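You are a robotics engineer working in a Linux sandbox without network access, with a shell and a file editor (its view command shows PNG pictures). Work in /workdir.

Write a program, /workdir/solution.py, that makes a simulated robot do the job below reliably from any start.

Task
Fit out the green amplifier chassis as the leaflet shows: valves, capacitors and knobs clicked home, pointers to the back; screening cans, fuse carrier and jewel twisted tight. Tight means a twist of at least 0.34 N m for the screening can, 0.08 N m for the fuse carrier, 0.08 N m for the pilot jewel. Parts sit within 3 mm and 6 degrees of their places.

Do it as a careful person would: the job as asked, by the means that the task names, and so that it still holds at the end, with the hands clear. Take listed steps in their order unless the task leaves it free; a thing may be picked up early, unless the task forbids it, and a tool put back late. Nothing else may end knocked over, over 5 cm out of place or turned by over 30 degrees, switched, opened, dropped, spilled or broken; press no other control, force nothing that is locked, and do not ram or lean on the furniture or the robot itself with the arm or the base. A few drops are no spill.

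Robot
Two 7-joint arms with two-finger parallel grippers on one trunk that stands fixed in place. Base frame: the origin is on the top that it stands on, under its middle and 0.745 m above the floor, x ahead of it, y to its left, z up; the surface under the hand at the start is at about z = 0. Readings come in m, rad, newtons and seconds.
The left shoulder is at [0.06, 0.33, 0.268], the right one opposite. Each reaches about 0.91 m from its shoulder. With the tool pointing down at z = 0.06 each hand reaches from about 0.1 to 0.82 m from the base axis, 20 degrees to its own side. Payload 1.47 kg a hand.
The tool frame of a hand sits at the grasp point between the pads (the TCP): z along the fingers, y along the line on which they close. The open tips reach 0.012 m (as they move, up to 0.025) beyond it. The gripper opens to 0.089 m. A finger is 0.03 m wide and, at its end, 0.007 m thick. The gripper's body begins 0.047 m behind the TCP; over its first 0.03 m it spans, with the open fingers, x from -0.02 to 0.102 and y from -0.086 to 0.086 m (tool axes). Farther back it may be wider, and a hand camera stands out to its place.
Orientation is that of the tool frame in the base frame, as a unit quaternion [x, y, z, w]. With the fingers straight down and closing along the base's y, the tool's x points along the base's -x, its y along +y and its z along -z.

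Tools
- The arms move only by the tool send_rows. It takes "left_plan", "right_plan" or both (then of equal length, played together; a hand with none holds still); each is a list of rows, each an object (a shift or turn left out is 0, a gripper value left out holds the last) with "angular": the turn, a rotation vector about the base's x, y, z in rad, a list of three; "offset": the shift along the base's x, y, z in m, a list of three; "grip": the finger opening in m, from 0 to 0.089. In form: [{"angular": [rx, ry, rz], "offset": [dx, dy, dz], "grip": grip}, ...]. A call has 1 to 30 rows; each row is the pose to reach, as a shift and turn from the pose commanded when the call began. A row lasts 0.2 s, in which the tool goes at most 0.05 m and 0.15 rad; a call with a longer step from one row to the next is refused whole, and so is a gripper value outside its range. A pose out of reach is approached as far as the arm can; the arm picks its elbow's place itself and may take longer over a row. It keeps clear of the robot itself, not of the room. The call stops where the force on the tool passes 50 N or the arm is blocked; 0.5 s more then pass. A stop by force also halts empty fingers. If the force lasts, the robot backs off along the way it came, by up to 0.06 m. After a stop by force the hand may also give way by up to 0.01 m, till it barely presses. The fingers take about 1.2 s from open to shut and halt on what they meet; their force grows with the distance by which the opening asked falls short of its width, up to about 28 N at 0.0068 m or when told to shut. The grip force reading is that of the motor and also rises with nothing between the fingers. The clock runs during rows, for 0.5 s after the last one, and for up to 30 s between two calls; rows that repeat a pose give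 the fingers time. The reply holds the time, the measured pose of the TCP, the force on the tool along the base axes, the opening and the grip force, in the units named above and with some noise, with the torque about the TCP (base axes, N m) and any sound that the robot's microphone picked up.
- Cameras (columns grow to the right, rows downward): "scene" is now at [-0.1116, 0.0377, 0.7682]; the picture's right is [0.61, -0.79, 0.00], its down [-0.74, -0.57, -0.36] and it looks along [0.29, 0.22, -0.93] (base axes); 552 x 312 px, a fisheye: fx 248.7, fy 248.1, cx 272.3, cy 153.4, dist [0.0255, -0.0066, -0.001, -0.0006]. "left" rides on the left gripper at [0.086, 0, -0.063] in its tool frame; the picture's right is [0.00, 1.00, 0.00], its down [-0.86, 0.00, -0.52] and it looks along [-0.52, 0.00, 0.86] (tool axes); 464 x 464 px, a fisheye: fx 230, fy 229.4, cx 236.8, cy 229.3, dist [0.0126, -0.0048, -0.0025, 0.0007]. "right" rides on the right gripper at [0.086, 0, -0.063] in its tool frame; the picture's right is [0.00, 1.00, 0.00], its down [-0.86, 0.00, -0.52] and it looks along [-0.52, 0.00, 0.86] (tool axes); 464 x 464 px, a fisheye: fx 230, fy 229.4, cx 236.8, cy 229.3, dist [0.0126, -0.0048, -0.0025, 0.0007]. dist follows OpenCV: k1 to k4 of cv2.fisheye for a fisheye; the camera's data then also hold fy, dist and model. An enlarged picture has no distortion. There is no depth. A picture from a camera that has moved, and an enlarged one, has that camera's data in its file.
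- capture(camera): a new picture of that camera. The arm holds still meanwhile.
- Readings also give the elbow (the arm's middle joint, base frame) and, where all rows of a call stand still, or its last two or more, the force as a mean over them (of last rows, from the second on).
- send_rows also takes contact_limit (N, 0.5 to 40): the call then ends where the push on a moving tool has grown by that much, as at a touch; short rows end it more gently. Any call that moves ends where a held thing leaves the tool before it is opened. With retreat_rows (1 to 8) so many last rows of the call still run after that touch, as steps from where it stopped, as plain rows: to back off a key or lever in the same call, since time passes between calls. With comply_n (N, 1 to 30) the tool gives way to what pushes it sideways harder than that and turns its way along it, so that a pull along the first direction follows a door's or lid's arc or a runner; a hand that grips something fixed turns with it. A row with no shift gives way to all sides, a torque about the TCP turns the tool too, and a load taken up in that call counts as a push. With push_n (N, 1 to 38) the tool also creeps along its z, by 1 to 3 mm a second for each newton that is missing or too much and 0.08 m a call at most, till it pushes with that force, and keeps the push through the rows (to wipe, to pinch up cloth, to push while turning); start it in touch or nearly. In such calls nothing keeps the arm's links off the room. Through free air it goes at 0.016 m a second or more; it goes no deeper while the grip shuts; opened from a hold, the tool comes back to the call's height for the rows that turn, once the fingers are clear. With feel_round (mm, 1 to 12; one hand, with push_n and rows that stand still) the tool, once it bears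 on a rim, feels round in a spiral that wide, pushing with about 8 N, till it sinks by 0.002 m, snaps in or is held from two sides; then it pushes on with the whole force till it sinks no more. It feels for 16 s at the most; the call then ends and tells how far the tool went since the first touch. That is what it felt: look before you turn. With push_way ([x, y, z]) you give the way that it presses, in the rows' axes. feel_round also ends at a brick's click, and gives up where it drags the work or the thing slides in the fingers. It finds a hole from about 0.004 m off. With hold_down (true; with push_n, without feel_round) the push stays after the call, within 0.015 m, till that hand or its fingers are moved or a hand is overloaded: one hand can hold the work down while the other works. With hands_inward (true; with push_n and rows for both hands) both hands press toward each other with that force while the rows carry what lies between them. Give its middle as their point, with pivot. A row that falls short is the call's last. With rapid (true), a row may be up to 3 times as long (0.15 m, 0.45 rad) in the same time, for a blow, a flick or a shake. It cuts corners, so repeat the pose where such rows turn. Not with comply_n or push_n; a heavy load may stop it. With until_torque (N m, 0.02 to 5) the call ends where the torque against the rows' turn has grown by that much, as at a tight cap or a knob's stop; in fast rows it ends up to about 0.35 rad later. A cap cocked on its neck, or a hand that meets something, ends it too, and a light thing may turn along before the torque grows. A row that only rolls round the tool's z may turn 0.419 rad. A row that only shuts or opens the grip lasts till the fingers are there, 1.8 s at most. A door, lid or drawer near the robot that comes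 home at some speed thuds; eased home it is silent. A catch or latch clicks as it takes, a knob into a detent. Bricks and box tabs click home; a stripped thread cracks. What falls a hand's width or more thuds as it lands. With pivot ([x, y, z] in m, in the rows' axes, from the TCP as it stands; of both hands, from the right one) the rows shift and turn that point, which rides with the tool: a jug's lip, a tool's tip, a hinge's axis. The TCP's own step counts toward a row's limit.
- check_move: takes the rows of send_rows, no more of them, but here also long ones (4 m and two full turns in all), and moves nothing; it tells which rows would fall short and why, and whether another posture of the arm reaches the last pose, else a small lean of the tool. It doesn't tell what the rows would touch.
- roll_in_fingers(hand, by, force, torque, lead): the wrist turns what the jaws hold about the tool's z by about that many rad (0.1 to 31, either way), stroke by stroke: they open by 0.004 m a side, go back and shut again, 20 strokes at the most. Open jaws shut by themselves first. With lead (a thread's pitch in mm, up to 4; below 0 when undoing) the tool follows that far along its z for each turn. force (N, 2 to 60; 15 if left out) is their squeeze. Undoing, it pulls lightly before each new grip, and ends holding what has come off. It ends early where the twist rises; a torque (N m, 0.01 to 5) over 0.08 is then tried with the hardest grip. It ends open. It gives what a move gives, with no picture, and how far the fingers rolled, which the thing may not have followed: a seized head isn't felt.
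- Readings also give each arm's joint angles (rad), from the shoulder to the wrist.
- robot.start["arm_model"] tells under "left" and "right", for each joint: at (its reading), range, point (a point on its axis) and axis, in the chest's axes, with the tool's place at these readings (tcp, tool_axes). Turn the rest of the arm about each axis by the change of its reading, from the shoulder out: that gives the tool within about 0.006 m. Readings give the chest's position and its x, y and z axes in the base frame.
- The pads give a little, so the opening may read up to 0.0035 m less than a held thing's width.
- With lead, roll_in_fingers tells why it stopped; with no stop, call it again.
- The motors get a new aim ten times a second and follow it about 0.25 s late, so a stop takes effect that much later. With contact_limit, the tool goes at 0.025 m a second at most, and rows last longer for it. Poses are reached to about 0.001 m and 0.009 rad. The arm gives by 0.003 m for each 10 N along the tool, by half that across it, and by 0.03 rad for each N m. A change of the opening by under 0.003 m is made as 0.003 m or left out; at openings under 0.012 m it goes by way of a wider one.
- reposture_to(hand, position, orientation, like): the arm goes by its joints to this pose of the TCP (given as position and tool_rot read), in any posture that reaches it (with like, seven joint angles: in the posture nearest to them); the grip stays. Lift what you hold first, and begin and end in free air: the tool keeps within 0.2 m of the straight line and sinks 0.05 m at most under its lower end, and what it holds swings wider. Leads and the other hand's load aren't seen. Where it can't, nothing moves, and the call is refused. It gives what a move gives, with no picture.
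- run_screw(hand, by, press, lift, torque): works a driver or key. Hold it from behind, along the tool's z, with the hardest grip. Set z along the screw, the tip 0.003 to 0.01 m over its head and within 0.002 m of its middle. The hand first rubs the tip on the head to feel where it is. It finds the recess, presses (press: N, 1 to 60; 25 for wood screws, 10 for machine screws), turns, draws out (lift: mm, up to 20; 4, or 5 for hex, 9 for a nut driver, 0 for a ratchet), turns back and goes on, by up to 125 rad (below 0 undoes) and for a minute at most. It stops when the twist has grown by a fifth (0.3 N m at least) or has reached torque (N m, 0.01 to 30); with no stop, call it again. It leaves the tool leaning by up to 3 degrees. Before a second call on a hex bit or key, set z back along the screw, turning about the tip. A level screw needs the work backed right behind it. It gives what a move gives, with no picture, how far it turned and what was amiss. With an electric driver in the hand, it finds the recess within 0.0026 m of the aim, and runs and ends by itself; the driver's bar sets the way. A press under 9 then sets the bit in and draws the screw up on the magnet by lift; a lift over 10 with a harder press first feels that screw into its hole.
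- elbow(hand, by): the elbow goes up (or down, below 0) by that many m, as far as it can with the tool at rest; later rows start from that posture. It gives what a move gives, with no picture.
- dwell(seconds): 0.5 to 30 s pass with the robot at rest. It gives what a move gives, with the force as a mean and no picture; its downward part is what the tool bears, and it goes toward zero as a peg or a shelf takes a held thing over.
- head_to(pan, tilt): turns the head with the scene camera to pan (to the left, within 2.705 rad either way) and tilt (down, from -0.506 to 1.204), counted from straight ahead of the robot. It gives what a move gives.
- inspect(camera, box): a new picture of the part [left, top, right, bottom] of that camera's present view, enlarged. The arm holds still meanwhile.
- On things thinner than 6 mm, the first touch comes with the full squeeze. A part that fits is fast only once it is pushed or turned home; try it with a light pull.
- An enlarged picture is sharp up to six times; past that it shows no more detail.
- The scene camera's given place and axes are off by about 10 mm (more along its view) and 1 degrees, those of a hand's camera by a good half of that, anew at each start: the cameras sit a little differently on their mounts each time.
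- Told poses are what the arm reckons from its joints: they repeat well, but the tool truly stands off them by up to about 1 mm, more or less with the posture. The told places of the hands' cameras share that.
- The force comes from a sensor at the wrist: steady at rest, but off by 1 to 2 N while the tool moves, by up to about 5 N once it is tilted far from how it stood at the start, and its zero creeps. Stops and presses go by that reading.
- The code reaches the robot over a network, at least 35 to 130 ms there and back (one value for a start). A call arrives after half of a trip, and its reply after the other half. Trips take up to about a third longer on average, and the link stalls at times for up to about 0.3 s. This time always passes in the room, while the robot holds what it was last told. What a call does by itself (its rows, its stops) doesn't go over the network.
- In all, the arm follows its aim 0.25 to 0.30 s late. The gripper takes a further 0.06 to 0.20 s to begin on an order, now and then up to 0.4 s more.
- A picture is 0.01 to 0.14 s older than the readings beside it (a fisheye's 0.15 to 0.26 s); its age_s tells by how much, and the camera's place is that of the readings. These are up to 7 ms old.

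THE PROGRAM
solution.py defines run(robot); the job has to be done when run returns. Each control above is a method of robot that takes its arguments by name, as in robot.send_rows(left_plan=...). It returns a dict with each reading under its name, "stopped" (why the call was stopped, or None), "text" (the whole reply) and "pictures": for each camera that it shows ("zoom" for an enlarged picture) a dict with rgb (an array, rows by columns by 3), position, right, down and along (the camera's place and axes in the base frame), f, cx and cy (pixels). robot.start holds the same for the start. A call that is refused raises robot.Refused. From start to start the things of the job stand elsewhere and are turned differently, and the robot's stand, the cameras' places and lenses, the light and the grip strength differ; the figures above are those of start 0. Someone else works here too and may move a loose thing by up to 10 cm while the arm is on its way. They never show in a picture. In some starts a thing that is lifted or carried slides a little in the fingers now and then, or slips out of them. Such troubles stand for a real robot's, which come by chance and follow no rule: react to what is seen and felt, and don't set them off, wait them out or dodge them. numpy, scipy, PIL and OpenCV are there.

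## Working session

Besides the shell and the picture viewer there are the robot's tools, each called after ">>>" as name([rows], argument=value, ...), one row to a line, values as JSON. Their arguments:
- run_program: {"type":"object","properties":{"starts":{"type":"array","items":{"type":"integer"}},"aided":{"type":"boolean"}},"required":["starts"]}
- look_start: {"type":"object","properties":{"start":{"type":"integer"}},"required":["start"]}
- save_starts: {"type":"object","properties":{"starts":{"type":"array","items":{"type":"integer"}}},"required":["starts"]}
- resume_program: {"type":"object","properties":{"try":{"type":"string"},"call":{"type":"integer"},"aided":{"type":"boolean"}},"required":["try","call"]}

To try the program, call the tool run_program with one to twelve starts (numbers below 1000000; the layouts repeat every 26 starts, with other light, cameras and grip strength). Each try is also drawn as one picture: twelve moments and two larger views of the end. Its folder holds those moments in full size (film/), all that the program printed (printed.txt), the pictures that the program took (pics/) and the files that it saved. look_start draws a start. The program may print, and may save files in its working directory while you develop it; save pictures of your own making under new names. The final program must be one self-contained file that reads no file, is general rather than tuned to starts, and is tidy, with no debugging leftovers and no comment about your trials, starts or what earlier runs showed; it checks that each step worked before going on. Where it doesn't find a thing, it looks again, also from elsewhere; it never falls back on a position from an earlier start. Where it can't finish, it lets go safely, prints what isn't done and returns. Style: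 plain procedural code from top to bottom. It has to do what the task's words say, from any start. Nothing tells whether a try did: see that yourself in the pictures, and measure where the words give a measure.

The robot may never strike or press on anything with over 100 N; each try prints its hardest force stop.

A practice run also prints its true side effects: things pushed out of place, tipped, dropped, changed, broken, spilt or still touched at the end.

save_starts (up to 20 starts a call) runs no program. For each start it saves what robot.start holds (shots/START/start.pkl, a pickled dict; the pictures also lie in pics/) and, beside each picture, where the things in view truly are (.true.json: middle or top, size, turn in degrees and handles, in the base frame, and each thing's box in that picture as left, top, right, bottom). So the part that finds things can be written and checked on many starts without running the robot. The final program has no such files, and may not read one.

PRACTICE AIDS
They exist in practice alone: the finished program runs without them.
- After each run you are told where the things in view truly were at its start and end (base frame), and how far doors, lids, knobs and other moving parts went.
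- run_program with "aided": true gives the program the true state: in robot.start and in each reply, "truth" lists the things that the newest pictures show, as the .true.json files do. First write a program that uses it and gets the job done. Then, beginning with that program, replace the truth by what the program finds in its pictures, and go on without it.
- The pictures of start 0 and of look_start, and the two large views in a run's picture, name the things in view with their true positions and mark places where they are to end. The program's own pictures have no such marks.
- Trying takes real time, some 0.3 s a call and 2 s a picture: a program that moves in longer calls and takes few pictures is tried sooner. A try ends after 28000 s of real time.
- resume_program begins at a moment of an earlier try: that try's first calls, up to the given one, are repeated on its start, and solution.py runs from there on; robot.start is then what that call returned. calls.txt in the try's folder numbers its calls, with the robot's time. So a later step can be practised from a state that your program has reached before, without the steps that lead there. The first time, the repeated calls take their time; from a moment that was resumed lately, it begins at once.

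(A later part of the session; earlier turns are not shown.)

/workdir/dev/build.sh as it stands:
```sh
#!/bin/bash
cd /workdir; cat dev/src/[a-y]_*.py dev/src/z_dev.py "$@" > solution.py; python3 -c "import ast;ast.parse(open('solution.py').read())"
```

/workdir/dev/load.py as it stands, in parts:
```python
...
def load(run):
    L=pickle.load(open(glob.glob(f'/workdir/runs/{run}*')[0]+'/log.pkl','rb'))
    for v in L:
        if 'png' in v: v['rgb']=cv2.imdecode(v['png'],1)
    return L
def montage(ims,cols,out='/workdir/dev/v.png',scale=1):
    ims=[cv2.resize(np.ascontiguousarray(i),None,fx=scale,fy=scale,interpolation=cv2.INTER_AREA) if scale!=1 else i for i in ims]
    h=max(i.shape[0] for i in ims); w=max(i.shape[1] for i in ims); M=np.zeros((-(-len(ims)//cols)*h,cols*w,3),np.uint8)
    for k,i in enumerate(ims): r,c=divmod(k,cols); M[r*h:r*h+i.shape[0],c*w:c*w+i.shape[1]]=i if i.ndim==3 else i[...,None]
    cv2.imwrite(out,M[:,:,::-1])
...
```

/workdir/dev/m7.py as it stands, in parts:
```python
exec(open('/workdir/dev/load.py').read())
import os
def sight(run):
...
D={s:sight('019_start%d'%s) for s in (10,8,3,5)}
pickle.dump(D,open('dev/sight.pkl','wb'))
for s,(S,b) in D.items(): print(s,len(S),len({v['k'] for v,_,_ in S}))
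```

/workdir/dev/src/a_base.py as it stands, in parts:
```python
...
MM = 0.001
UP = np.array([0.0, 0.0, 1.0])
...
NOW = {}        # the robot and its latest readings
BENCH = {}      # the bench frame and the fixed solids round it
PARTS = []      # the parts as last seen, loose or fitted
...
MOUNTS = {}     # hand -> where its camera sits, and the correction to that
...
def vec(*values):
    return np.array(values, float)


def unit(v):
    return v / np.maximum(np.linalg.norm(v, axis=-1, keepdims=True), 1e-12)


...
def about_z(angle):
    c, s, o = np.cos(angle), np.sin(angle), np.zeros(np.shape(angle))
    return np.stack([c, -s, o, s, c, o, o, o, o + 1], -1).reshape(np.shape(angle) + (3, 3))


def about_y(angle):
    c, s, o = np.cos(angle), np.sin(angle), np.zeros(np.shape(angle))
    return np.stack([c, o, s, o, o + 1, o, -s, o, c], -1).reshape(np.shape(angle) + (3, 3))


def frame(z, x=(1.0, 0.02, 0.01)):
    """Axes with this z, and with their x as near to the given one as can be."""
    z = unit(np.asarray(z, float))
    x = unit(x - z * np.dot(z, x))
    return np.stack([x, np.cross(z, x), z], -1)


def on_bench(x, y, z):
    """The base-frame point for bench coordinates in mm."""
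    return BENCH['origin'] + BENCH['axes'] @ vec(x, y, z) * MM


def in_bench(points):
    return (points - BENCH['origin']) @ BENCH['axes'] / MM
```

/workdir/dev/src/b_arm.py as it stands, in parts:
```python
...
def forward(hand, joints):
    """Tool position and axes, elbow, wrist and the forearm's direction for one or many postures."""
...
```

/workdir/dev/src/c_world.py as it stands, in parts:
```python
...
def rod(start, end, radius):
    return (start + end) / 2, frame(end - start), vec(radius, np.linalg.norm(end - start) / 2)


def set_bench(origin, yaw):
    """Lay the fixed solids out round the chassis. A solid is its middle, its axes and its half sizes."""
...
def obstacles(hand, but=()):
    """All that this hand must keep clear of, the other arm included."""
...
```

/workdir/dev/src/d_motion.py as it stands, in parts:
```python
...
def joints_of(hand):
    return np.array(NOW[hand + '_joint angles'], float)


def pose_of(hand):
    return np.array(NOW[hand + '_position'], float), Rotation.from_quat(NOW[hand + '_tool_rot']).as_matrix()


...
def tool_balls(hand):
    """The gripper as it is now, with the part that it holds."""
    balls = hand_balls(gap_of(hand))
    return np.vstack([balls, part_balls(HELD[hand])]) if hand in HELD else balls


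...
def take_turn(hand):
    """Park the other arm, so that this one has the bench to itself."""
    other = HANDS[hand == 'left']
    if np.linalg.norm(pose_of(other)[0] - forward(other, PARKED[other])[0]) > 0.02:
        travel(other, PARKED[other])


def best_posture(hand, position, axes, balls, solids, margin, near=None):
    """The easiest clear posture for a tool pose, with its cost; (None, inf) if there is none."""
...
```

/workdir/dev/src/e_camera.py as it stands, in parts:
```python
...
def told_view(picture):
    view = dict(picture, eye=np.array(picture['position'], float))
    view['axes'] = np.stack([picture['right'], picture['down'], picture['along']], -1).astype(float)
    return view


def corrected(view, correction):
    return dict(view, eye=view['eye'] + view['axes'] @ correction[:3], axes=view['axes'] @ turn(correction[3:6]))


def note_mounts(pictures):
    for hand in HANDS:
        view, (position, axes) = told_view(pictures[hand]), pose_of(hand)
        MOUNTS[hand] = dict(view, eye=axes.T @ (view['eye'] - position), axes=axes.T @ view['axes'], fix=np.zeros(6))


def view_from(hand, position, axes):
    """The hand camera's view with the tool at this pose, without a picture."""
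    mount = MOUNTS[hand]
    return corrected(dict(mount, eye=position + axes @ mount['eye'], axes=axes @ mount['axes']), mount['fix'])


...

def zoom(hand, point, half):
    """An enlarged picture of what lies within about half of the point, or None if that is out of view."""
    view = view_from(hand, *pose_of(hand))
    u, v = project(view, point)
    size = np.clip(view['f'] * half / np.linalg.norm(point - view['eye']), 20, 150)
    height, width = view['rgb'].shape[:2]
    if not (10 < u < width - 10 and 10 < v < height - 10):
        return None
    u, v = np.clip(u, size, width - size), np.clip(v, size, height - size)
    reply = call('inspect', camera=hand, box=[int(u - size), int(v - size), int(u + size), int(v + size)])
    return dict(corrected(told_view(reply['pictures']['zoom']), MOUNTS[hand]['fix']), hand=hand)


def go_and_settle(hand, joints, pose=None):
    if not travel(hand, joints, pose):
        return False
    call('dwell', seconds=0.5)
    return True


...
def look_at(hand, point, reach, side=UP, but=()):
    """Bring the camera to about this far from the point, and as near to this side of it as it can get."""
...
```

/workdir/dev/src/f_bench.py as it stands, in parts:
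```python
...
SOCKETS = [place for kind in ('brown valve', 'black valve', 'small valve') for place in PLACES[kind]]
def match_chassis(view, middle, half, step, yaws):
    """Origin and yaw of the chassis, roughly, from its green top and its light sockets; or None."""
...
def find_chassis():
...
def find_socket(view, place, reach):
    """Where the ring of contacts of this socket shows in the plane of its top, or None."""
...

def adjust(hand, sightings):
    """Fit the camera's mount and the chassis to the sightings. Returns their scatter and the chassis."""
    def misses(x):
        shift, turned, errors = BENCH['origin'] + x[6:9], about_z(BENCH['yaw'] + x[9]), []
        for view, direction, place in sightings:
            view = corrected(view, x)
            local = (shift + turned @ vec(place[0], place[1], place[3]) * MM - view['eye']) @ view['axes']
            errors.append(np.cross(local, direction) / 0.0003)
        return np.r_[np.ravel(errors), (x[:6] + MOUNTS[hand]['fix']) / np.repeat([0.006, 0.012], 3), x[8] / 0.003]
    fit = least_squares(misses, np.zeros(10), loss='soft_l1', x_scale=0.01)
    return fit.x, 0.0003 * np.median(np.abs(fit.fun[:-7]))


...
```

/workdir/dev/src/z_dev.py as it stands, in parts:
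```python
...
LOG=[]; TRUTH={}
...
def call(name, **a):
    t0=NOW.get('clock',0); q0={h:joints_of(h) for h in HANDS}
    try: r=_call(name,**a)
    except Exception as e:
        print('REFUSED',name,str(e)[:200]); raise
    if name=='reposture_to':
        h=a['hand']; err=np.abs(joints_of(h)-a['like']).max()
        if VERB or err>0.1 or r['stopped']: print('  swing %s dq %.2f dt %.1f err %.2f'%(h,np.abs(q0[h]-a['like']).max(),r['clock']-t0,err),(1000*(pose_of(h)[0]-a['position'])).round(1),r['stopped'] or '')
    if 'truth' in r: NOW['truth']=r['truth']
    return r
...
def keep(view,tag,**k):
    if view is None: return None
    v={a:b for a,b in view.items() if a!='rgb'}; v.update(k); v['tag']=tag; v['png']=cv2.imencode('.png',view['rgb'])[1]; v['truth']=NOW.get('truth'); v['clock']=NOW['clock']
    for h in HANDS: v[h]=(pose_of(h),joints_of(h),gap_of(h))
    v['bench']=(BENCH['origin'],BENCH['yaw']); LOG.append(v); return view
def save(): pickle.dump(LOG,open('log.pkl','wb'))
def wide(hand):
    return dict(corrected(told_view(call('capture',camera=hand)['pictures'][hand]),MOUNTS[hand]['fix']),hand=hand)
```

```bash
cd /workdir; cat > dev/m8.py <<'EOF'
exec(open('/workdir/dev/load.py').read())
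D=pickle.load(open('dev/sight.pkl','rb'))
M0=np.array([[0,1,0],[-0.856,0,-0.517],[-0.517,0,0.856]]).T; M0=Rotation.from_matrix(M0).as_matrix(); m0=vec(0.086,0,-0.063)
def fit(S,b,mode,use=None):
    o,yaw=b
    def res(x,S):
        E=[]
        R=about_z(yaw+x[9])
        for v,d,p in S:
            tp,tR=v['tool']
            if mode=='told': w=v
            if mode=='toolp': w=dict(eye=tp+v['axes']@M0.T@m0,axes=v['axes'])
            if mode=='tool': w=dict(eye=tp+tR@m0,axes=tR@M0)
            if mode=='fk':
                tp,tR=forward('left',v['q'])[:2]; w=dict(eye=tp+tR@m0,axes=tR@M0)
            w=corrected(w,x)
            P=o+x[6:9]+R@vec(p[0],p[1],p[3])*MM
            E.append(np.cross((P-w['eye'])@w['axes'],d)/0.0003)
        return np.array(E)
    U=[s for s in S if use is None or use(s)]
    f=least_squares(lambda x:np.r_[res(x,U).ravel(),x[:6]/np.repeat([0.006,0.012],3),x[8]/0.003],np.zeros(10),loss='soft_l1',x_scale=0.01)
    x=f.x; r=res(x,S)*0.3
    return x,r,U
for s,(S,b) in D.items():
    for mode in ('told','toolp','tool','fk'):
        x,r,U=fit(S,b,mode)
        R=about_z(b[1]+x[9])
        print(s,'%7s'%mode,len(U),'mount',(x[:3]*1e3).round(1),np.degrees(x[3:6]).round(2),'org',((b[0]+x[6:9]+R@vec(0,0,.076))*1e3).round(1),'yaw %.2f'%np.degrees(b[1]+x[9]),'rms %.2f'%np.sqrt((r**2).sum(1).mean()))
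S=pickle.load(open('shots/5/start.pkl','rb')); print(S['text'][:600])
EOF
python3 dev/m8.py; grep -h "tool_rot" runs/020_start8/calls.txt | head -3
```

```text
10    told 81 mount [ 1.3  1.3 -1.6] [ 0.29 -0.47  0.6 ] org [456.9 250.6  76.6] yaw -134.93 rms 0.35
10   toolp 81 mount [ 1.1  1.1 -1.4] [ 0.34 -0.44  0.62] org [455.7 250.6  76.7] yaw -134.92 rms 0.34
10    tool 81 mount [ 1.2  1.4 -1.6] [ 0.39 -0.47  0.66] org [455.8 250.3  76.9] yaw -134.95 rms 0.28
10      fk 81 mount [ 1.1  0.9 -2.1] [ 0.15 -0.37  0.59] org [455.8 250.2  77.3] yaw -134.87 rms 0.36
8    told 79 mount [-0.7 -1.1 -1.9] [-0.16  0.13 -0.1 ] org [457.8 250.2  76.5] yaw -135.00 rms 0.19
8   toolp 79 mount [-0.6 -1.1 -2.1] [-0.15  0.11 -0.12] org [456.2 249.7  77.3] yaw -134.98 rms 0.21
8    tool 79 mount [-0.6 -0.9 -2.3] [-0.11  0.12 -0.08] org [456.1 249.8  77.5] yaw -135.01 rms 0.23
8      fk 79 mount [-1.3 -1.2 -1.6] [-0.09  0.36 -0.18] org [455.9 249.7  76.8] yaw -134.84 rms 0.45
3    told 79 mount [3.6 3.3 3.9] [ 0.09  0.09 -0.23] org [457.1 249.3  76.1] yaw -135.17 rms 0.36
3   toolp 79 mount [3.7 3.3 3.2] [ 0.04  0.14 -0.34] org [455.9 249.3  77.2] yaw -135.05 rms 0.39
3    tool 79 mount [3.7 3.2 3.4] [ 0.06  0.14 -0.3 ] org [455.8 249.3  76.9] yaw -135.05 rms 0.44
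3      fk 79 mount [3.9 2.6 3.4] [-0.09 -0.04 -0.25] org [455.7 249.   76.9] yaw -135.20 rms 0.57
5    told 78 mount [ 4.9 -3.5 -4.4] [-0.31 -0.09  0.71] org [454.7 248.7  76.1] yaw -134.98 rms 0.17
5   toolp 78 mount [ 4.9 -3.5 -4.9] [-0.34 -0.07  0.69] org [456.  249.6  77.2] yaw -134.95 rms 0.18
5    tool 78 mount [ 4.9 -3.6 -4.9] [-0.37 -0.1   0.69] org [455.8 249.5  77.1] yaw -134.99 rms 0.22
5      fk 78 mount [ 4.6 -2.9 -5.7] [-0.28  0.02  0.64] org [455.9 249.6  78.2] yaw -134.90 rms 0.45
clock: 0.0
left_position: [0.3651, 0.4599, 0.3138]
left_tool_rot: [0.0, 1.0, 0.0, 0.0]
left_ft_force: [0.0, 0.0, 0.0]
left_torque: [0.0, 0.0, 0.0]
left_finger_gap: 0.0888
left_grasp_force: 0.0
left_joint angles: [-0.848, -0.541, 0.342, 2.262, 0.176, 1.398, 2.559]
left_elbow: [0.001, 0.2371, 0.5451]
right_position: [0.4629, 0.0054, 0.3288]
right_tool_rot: [0.0, 1.0, 0.0, 0.0]
right_ft_force: [0.0, 0.0, 0.0]
right_torque: [0.0, 0.0, 0.0]
right_finger_gap: 0.0888
right_grasp_force: 0.0
right_joint angles: [0.508, 0.161, 0.208, 1.559, -0.033, 1.424, -2.424]
right_elbow: [0.14, -0.2729, 0.5491]
che
```

```bash
cd /workdir; python3 - <<'EOF'
exec(open('/workdir/dev/load.py').read())
L=load('018_start10')
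print([(k,v['tag']) for k,v in enumerate(L)])
W=[v['rgb'] for v in L if v.get('model')=='fisheye'][-8:]
montage(W,4,scale=0.9)
EOF
cat dev/e13.py
```

```text
[(0, 'wide'), (1, 'tile'), (2, 'tile'), (3, 'tile'), (4, 'tile'), (5, 'wide'), (6, 'tile'), (7, 'tile'), (8, 'tile'), (9, 'tile'), (10, 'wide'), (11, 'tile'), (12, 'tile'), (13, 'tile'), (14, 'tile'), (15, 'wide'), (16, 'tile'), (17, 'tile'), (18, 'tile'), (19, 'tile'), (20, 'wide'), (21, 'tile'), (22, 'tile'), (23, 'tile'), (24, 'tile'), (25, 'wide'), (26, 'tile'), (27, 'tile'), (28, 'tile'), (29, 'tile'), (30, 'wide'), (31, 'tile'), (32, 'tile'), (33, 'tile'), (34, 'tile'), (35, 'wide'), (36, 'tile'), (37, 'tile'), (38, 'tile'), (39, 'tile'), (40, 'block'), (41, 'block'), (42, 'rack'), (43, 'rack'), (44, 'trans'), (45, 'trans'), (46, 'choke'), (47, 'choke'), (48, 'leaf'), (49, 'leaf')]
def part_solids(part): return []
def holding(hand): return True
SURVEY=[(-400,-130),(-420,140),(-150,-210),(-150,160),(100,160),(130,-190),(340,100),(350,-130)]
def run(robot):
    NOW.update(robot.start,robot=robot); note_mounts(robot.start['pictures'])
    print(find_chassis(),BENCH['origin'],np.degrees(BENCH['yaw']))
    for h in ('right','left'):
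        take_turn(h); ok=calibrate(h); print(h,ok,BENCH['origin']*1000,np.degrees(BENCH['yaw']),MOUNTS[h]['fix'][:3]*1000,np.degrees(MOUNTS[h]['fix'][3:]),NOW['clock'])
    seen={}
    for x,y in SURVEY:
        t=time.time(); ok=look_at(h,on_bench(x,y,15),0.36); print('survey',x,y,ok,in_bench(view_from(h,*pose_of(h))['eye']).round(),joints_of(h),'cpu %.1f'%(time.time()-t))
        keep(wide(h),'wide')
        for dx in (-80,80):
            for dy in (-80,80):
                keep(zoom(h,on_bench(x+dx,y+dy,15),0.11),'tile')
    for name,P,half,sides in [('block',(340,-58,30),0.05,[(0,-.6,.8),(-.6,0,.8)]),('rack',(-258,-5,25),0.12,[(0,0,1),(0,-.75,.66)]),('trans',(-118,55,100),0.08,[(0,-.75,.66),(0.7,-0.2,.7)]),('choke',(110,55,100),0.08,[(0,-.75,.66),(0.75,0,.66)]),('leaf',(200,230,60),0.2,[(0.8,-0.2,.55)]),('leaf',(-200,230,60),0.2,[(-0.4,-0.6,.7)])]:
        for s in sides:
            look_at(h,on_bench(*P),0.25,BENCH['axes']@unit(vec(*s)),but=list(BENCH['solids'])); keep(zoom(h,on_bench(*P),half),name)
    save()
```

View /workdir/dev/v.png

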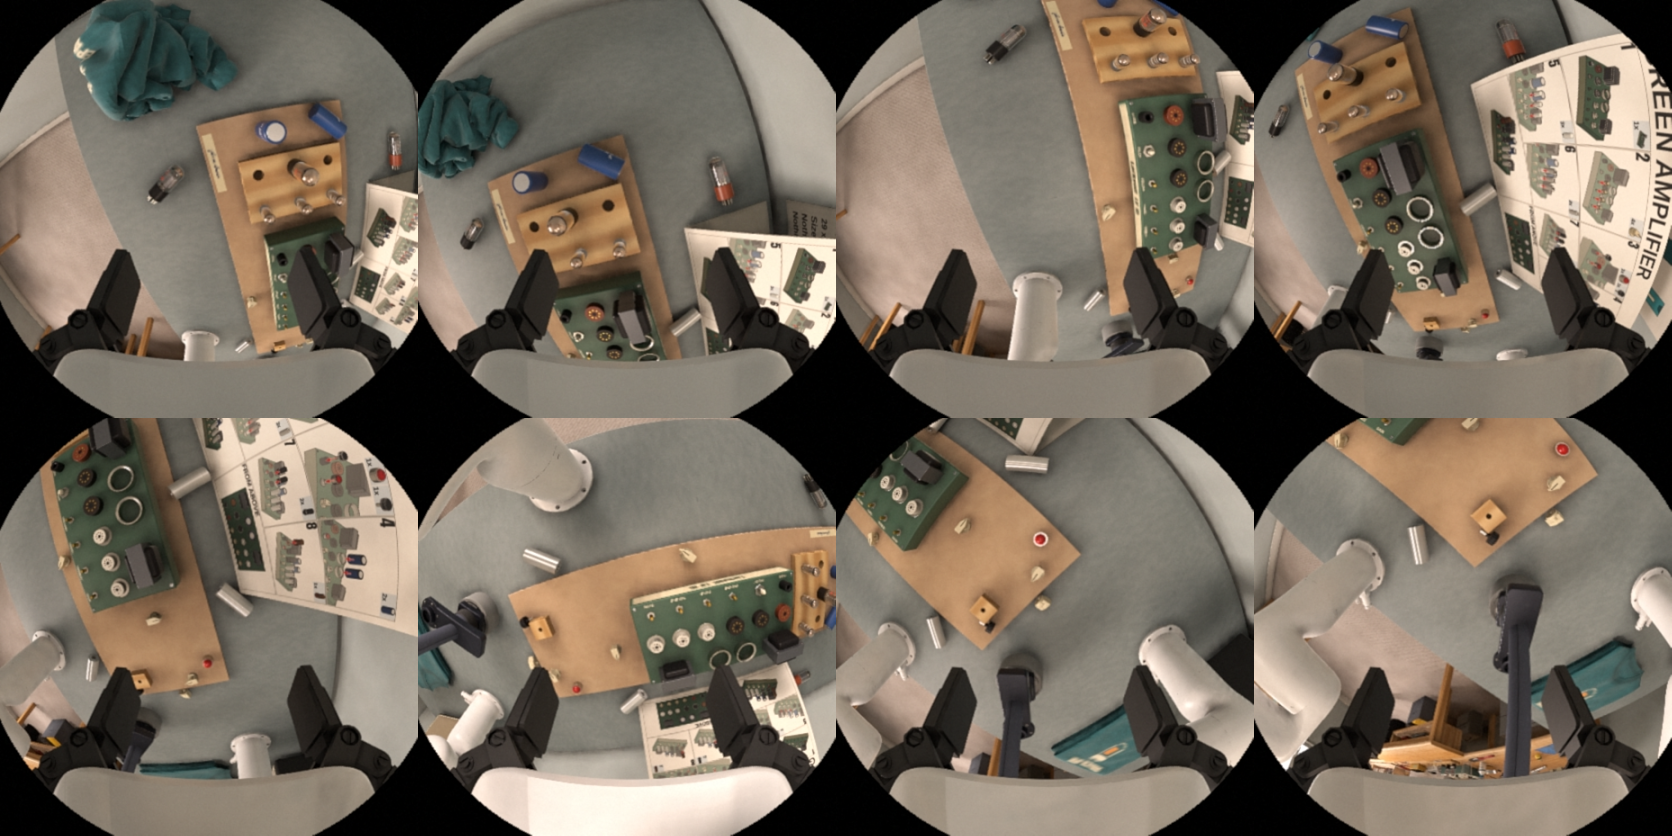

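```bash
cd /workdir; python3 - <<'EOF'
exec(open('/workdir/dev/load.py').read())
L=load('018_start10')
montage([L[k]['rgb'] for k in (4,3,8,9,17,22,28,34,33,38,36,39)],4,scale=0.9)
EOF
python3 dev/tab.py | head -120 | cut -c1-200; cat dev/tab.py
```

```text
start 0 16
    black(367,500,16 y17 t91) black(525,500,28 y-37 t91) brown(793,419,27 y89 t91) fuse(225,99,24 y-41 t90) point(138,198,9 y18 t100) point(215,-72,23 y72 t0) point(290,-1,23 y27 t0) point(318,-102,9 
start 1 16
    black(436,430,27 y60 t91) black(581,581,27 y-112 t91) brown(734,475,28 y24 t91) fuse(224,152,24 y48 t90) point(121,167,11 y-117 t0) point(162,-69,9 y38 t107) point(273,-27,23 y104 t0) point(294,-7
start 2 16
    black(412,575,16 y159 t91) black(694,494,60 y-135 t0) brown(843,646,16 y-138 t91) fuse(192,56,23 y-52 t90) point(169,142,23 y-46 t0) point(290,-32,23 y128 t0) point(303,136,23 y-49 t0) point(345,-
start 3 16
    black(462,510,23 y97 t102) black(658,459,60 y-135 t0) brown(872,532,16 y-142 t91) fuse(252,470,12 y-72 t90) point(99,178,11 y14 t0) point(214,-91,11 y30 t0) point(225,79,23 y-127 t0) point(275,-71
start 4 16
    black(426,456,26 y168 t71) black(564,567,27 y82 t91) brown(822,273,16 y-37 t91) fuse(277,343,12 y-26 t90) point(90,153,11 y-90 t0) point(225,58,23 y-103 t0) point(229,-66,23 y-148 t0) point(320,0,
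start 5 16
    black(393,393,28 y14 t90) black(442,453,27 y107 t91) brown(739,463,28 y44 t91) fuse(242,311,12 y-134 t90) point(66,116,9 y100 t100) point(142,-19,11 y-130 t0) point(196,-43,23 y-81 t0) point(236,4
start 6 16
    black(423,416,28 y110 t91) black(563,553,28 y119 t91) brown(796,404,25 y-6 t107) fuse(253,212,24 y-120 t90) point(130,182,9 y6 t100) point(195,21,23 y-44 t0) point(210,-85,14 y-21 t18) point(334,4
start 7 16
    black(414,456,24 y93 t75) black(609,508,60 y-135 t0) brown(738,469,28 y-165 t91) fuse(143,135,24 y92 t90) point(178,23,23 y-35 t0) point(268,-83,23 y-5 t0) point(302,358,11 y-109 t0) point(331,-30
start 8 16
    black(372,481,16 y-17 t91) black(500,552,22 y84 t102) brown(741,455,28 y50 t91) fuse(105,90,24 y73 t90) point(124,177,11 y108 t0) point(181,26,23 y-39 t0) point(322,-4,23 y-131 t0) point(327,49,23
start 9 16
    black(412,395,27 y26 t91) black(460,457,28 y112 t91) brown(800,465,28 y39 t91) fuse(212,157,24 y90 t90) point(123,112,23 y147 t0) point(258,-107,23 y-114 t0) point(348,-90,9 y-53 t107) point(361,3
start 10 16
    black(504,644,16 y-101 t91) black(658,459,60 y-135 t0) brown(844,254,16 y-43 t91) fuse(126,59,24 y-32 t90) point(165,-49,9 y165 t100) point(224,-40,23 y53 t0) point(316,88,23 y-134 t0) point(327,3
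start 11 16
    black(429,395,28 y101 t91) black(533,586,22 y86 t78) brown(827,438,25 y-79 t108) fuse(140,91,24 y48 t90) point(226,98,23 y70 t0) point(229,-104,11 y28 t0) point(238,291,11 y58 t0) point(304,40,23 
start 12 16
    black(448,418,28 y115 t91) black(537,579,24 y93 t76) brown(791,300,16 y112 t91) fuse(173,192,24 y148 t90) point(256,89,23 y-107 t0) point(269,328,11 y-85 t0) point(296,124,23 y35 t0) point(338,94,
start 13 16
    black(402,556,16 y80 t91) black(495,478,28 y163 t91) brown(782,446,28 y101 t91) fuse(110,125,24 y-112 t90) pilot(276,100,24 y-31 t0) point(183,-40,23 y103 t0) point(212,287,11 y26 t0) point(277,-5
start 14 16
    black(384,473,15 y180 t91) black(433,524,15 y176 t91) brown(893,545,16 y36 t91) fuse(131,215,12 y55 t90) point(81,147,9 y136 t100) point(164,-13,23 y-165 t0) point(253,-46,23 y4 t0) point(302,99,2
start 15 16
    black(440,453,28 y113 t90) black(512,511,28 y115 t91) brown(708,409,60 y-135 t0) fuse(158,105,24 y174 t90) point(157,-43,9 y-64 t107) point(183,-63,11 y-142 t0) point(212,188,23 y-8 t0) point(383,
start 16 16
    black(455,630,16 y84 t91) black(579,582,27 y11 t91) brown(762,289,16 y111 t91) fuse(283,247,24 y-49 t90) point(180,255,9 y80 t100) point(266,-64,23 y-167 t0) point(273,-4,23 y-137 t0) point(303,59
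start 17 16
    black(488,467,28 y-61 t91) black(552,592,24 y94 t75) brown(878,543,16 y-121 t91) fuse(235,285,12 y108 t90) point(106,103,23 y104 t0) point(179,-59,11 y-104 t0) point(260,-67,23 y-36 t0) point(267,
start 18 16
    black(344,405,16 y-64 t91) black(582,555,28 y-42 t91) brown(828,395,16 y-61 t91) fuse(162,226,12 y41 t90) point(256,175,23 y145 t0) point(263,108,23 y-131 t0) point(308,-47,23 y16 t0) point(308,30
start 19 16
    black(457,521,22 y88 t80) black(658,459,60 y-135 t0) brown(736,335,16 y-42 t91) fuse(164,245,12 y157 t90) point(175,14,23 y23 t0) point(242,247,23 y-15 t0) point(267,-73,23 y-155 t0) point(271,62,
start 20 16
    black(374,481,16 y100 t91) black(559,606,23 y88 t103) brown(803,397,23 y-4 t104) fuse(303,338,12 y-115 t90) point(152,-32,11 y22 t0) point(216,-57,23 y-152 t0) point(302,-52,23 y107 t0) point(305,
start 21 16
    black(484,467,28 y174 t91) black(557,568,27 y-81 t91) brown(708,409,60 y-135 t0) fuse(166,248,16 y146 t180) point(118,101,23 y121 t0) point(220,82,23 y-7 t0) point(292,-69,23 y29 t0) point(335,-33
start 22 16
    black(403,480,18 y120 t94) black(501,491,28 y-21 t91) brown(734,284,16 y-78 t91) fuse(191,186,24 y38 t90) point(115,188,11 y-118 t0) point(198,-49,23 y55 t0) point(267,21,23 y-119 t0) point(305,-3
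start 23 16
    black(505,632,16 y-34 t91) black(658,459,60 y-135 t0) brown(929,328,16 y-50 t91) fuse(118,190,12 y31 t90) point(172,-4,23 y-169 t0) point(283,305,23 y63 t0) point(305,-41,23 y-61 t0) point(307,99,
start 24 16
    black(412,402,28 y117 t91) black(456,545,16 y163 t91) brown(672,531,28 y-109 t91) fuse(24,205,12 y130 t90) point(181,-34,23 y46 t0) point(203,30,23 y-165 t0) point(257,228,23 y145 t0) point(284,-3
start 25 16
    black(402,393,28 y137 t91) black(500,492,28 y117 t91) brown(846,495,16 y64 t91) fuse(147,159,24 y87 t90) point(276,246,23 y170 t0) point(286,-33,23 y93 t0) point(293,146,23 y10 t0) point(386,-39,9
import json,sys
for s in range(26):
    al={}
    for c in ['scene','right','left']:
        d=json.load(open(f'shots/{s}/pics/000_{c}.true.json'))
        for t in d['things']:
            al[(t['name'],tuple(t['centre']))]=t
        extra=[k for k in d if k not in('time_s','things')]
        if extra: print(extra)
    print('start',s,len(al))
    line=[]
    for k in sorted(al):
        t=al[k]
        if t['name']=='small glass valve' and s>3: 
            continue
        line.append('%s(%d,%d,%d y%d t%d)'%(t['name'].split()[0][:5],*[round(1000*x) for x in t['centre']],t['yaw'],t['tilt']))
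    print('   ',' '.join(line))
```

View /workdir/dev/v.png

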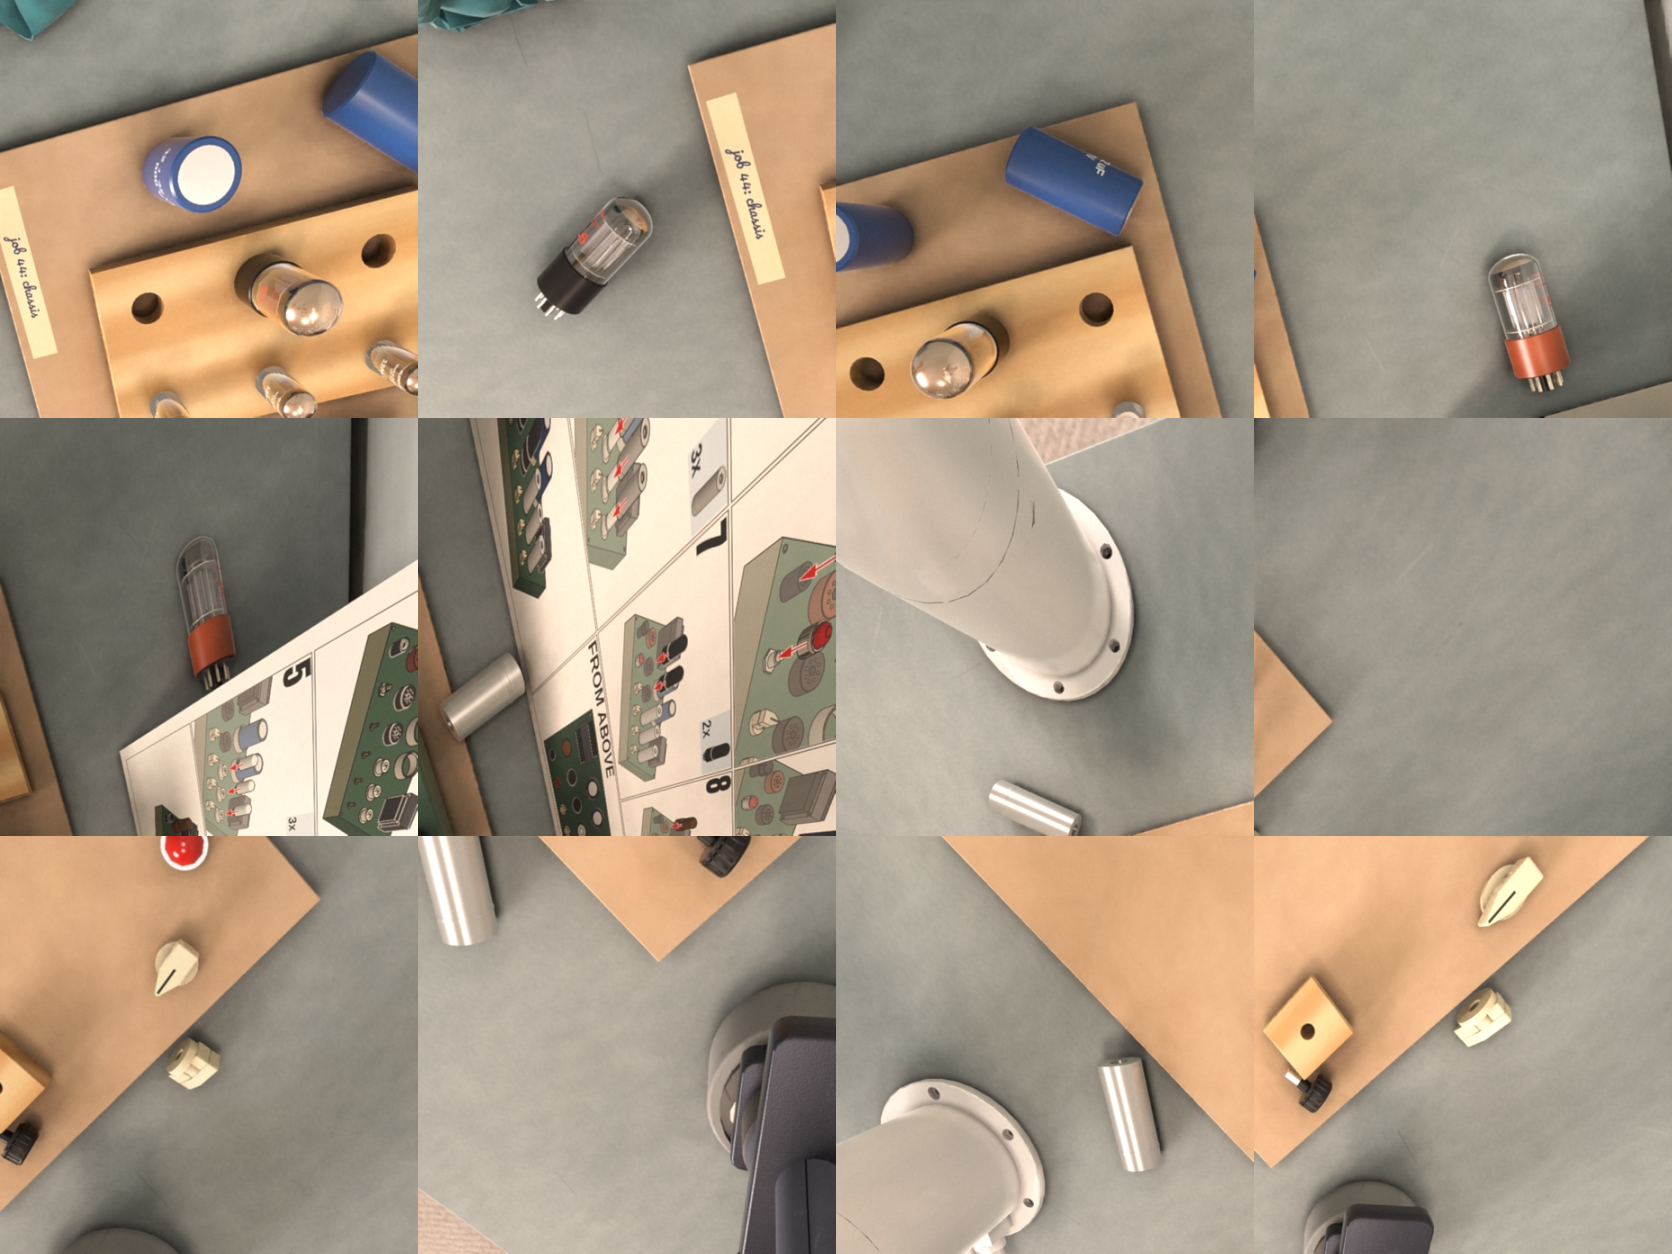

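```bash
cd /workdir; python3 - <<'EOF'
import re
s=open('dev/src/e_camera.py').read()
s=s.replace('''def zoom(hand, point, half):''','''def photograph(hand, box=None):
    """A picture of the hand's camera, placed by the tool's pose and the calibrated mount."""
    reply = call('inspect', camera=hand, box=box) if box else call('capture', camera=hand)
    view = view_from(hand, *pose_of(hand))
    return dict(reply['pictures']['zoom' if box else hand], eye=view['eye'], axes=view['axes'], hand=hand)


def zoom(hand, point, half):''')
s=s.replace('''    reply = call('inspect', camera=hand, box=[int(u - size), int(v - size), int(u + size), int(v + size)])
    return dict(corrected(told_view(reply['pictures']['zoom']), MOUNTS[hand]['fix']), hand=hand)
''','''    return photograph(hand, [int(u - size), int(v - size), int(u + size), int(v + size)])
''')
open('dev/src/e_camera.py','w').write(s)
s=open('dev/src/f_bench.py').read()
i=s.index('def adjust(')
s=s[:i]+'''def adjust(hand, sightings, slack):
    """Fit the camera's mount and the chassis to the sightings. Returns the changes and the scatter."""
    def misses(x):
        shift, turned, errors = BENCH['origin'] + x[6:9], about_z(BENCH['yaw'] + x[9]), []
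        for view, direction, place in sightings:
            view = corrected(view, x)
            local = (shift + turned @ vec(place[0], place[1], place[3]) * MM - view['eye']) @ view['axes']
            errors.append(np.cross(local, direction) / 0.0003)
        return np.r_[np.ravel(errors), x / np.r_[np.repeat([0.006, 0.012], 3), slack]]
    fit = least_squares(misses, np.zeros(10), loss='soft_l1', x_scale=0.01)
    return fit.x, 0.0003 * np.median(np.abs(fit.fun[:-10]))


def calibrate(hand):
    """Look at the sockets from several sides to correct the camera's mount; the first hand also
    settles the bench frame."""
    first, sightings, views = not BENCH.get('exact'), [], 0
    for yaw, lean, height, x, y in ((1.6, 0.1, 0.3, 0, -10), (1.6, 0, 0.15, 85, -40), (0.1, 0, 0.16, 100, -20),
                                    (-1.5, 0, 0.16, -40, 10), (-1.5, 0, 0.26, 60, 0), (-3.0, 0, 0.16, 40, -20),
                                    (0.1, 0, 0.16, -30, -20), (-3.0, 0.5, 0.22, -100, -20), (-1.5, 0, 0.16, 100, 10),
                                    (0.8, 0.5, 0.2, 130, 70), (-0.8, 0.5, 0.2, 150, -70), (0, 0.6, 0.2, 220, 0),
                                    (2.4, 0, 0.16, 70, -30), (-2.3, 0, 0.16, 70, 10)):
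        axes = about_z(BENCH['yaw'] + yaw) @ about_y(np.pi - lean)
        position = on_bench(x, y, 76) + height * UP - axes @ MOUNTS[hand]['eye']
        joints, _ = best_posture(hand, position, axes, tool_balls(hand), obstacles(hand), 0.015, joints_of(hand))
        if joints is None or not go_and_settle(hand, joints):
            continue
        if first and not sightings:
            yaws = BENCH['yaw'] + np.radians(np.arange(-6, 7))
            set_bench(*match_chassis(photograph(hand), BENCH['origin'], 0.27, 0.002, yaws)
                      or (BENCH['origin'], BENCH['yaw']))
        for group in (SOCKETS[:3], SOCKETS[3:]):
            view = zoom(hand, on_bench(np.mean([place[0] for place in group]), -8, 76), 0.075)
            for place in group if view else ():
                seen = find_socket(view, place, 0.02)
                if seen is not None:
                    sightings.append((view, unit((seen - view['eye']) @ view['axes']), place))
        views += 1
        if views >= (7 if first else 4) and len(sightings) >= 3.5 * views:
            break
    if len(sightings) < 8:
        return False
    change, scatter = adjust(hand, sightings, (0.05, 0.05, 0.003, 0.1) if first else (2e-4, 2e-4, 2e-4, 5e-4))
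    if scatter > 0.0007:
        return False
    MOUNTS[hand] = dict(corrected(MOUNTS[hand], change), exact=True)
    if first:
        set_bench(BENCH['origin'] + change[6:9], BENCH['yaw'] + change[9])
        BENCH['exact'] = True
    return True


'''
open('dev/src/f_bench.py','w').write(s)
s=open('dev/src/e_camera.py').read()
s=s.replace("axes=axes.T @ view['axes'], fix=np.zeros(6))","axes=axes.T @ view['axes'])")
s=s.replace("    return corrected(dict(mount, eye=position + axes @ mount['eye'], axes=axes @ mount['axes']), mount['fix'])","    return dict(mount, eye=position + axes @ mount['eye'], axes=axes @ mount['axes'])")
open('dev/src/e_camera.py','w').write(s)
s=open('dev/src/z_dev.py').read()
s=s[:s.index('def wide')]
s=s.replace("v['bench']=(BENCH['origin'],BENCH['yaw']);","v['bench']=(BENCH['origin'],BENCH['yaw']); v['mounts']={h:{a:b for a,b in m.items() if a!='rgb'} for h,m in MOUNTS.items()};")
s=s.replace("if VERB or err>0.1 or r['stopped']","if VERB or err>0.5 or r['stopped']")
open('dev/src/z_dev.py','w').write(s)
EOF
cat > dev/e16.py <<'EOF'
def part_solids(part): return [rod(part['c']-0.03*UP,part['c']+part['h']*UP,part['r'])]
def holding(hand): return True
VERB=False
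SURVEY=[(-400,-130),(-420,140),(-150,-210),(-150,160),(100,160),(130,-190),(340,100),(350,-130)]
def run(robot):
    NOW.update(robot.start,robot=robot); note_mounts(robot.start['pictures']); T=robot.start['truth']
    find_chassis()
    for h in ('left','right'):
        take_turn(h); m=MOUNTS[h]; ok=calibrate(h); print(h,ok,(BENCH['origin']*1000).round(1),np.degrees(BENCH['yaw']).round(2),((MOUNTS[h]['eye']-m['eye'])*1000).round(1),round(NOW['clock']))
    h='left'; take_turn(h); red=(0,None); TT={}
    for x,y in SURVEY:
        ok=look_at(h,on_bench(x,y,15),0.36)
        keep(photograph(h),'wide')
        for t in NOW['truth']: TT[t['name'],tuple(np.round(t['centre'],2))]=t
        for dx in (-75,75):
            for dy in (-75,75):
                v=keep(zoom(h,on_bench(x+dx,y+dy,15),0.11),'tile')
                if v is None: continue
                for t in NOW['truth']: TT[t['name'],tuple(np.round(t['centre'],2))]=t
    for t in T: TT[t['name'],tuple(np.round(t['centre'],2))]=t
    things=[]
    for t in TT.values():
        if not any(u['name']==t['name'] and np.linalg.norm(vec(*u['centre'])-t['centre'])<0.01 for u in things): things.append(t)
    print(len(things),[t['name'][:5] for t in things if t not in T])
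    for t in things: PARTS.append(dict(c=vec(*t['centre']),h=t['foot_top_z'][1]-t['centre'][2],r=0.02 if t['tilt']<30 else t['size'][2]/2,t=t))
    for p in sorted(PARTS,key=lambda p:np.arctan2(p['c'][1]-0.33,p['c'][0]-0.06)):
        t=p['t']; c=p['c']
        if in_bench(c)[0]<-700 or max(t['size'])>0.1: continue
        a=np.radians(t['yaw']+90); d=vec(np.cos(a),np.sin(a),0); d=d*np.sign(d@(vec(0.35,0.25,0)-c))
        for k,side in enumerate((UP,unit(UP+0.9*d))):
            if not look_at(h,c,0.19,side,but=[p]): print('no view',t['name'],c); continue
            keep(zoom(h,c,0.065 if max(t['size'])>0.05 else 0.045),'close',thing=t,k=k)
    LOG[0]['things']=things
    save()
EOF
dev/build.sh dev/e16.py
```

```text
(no output)
```

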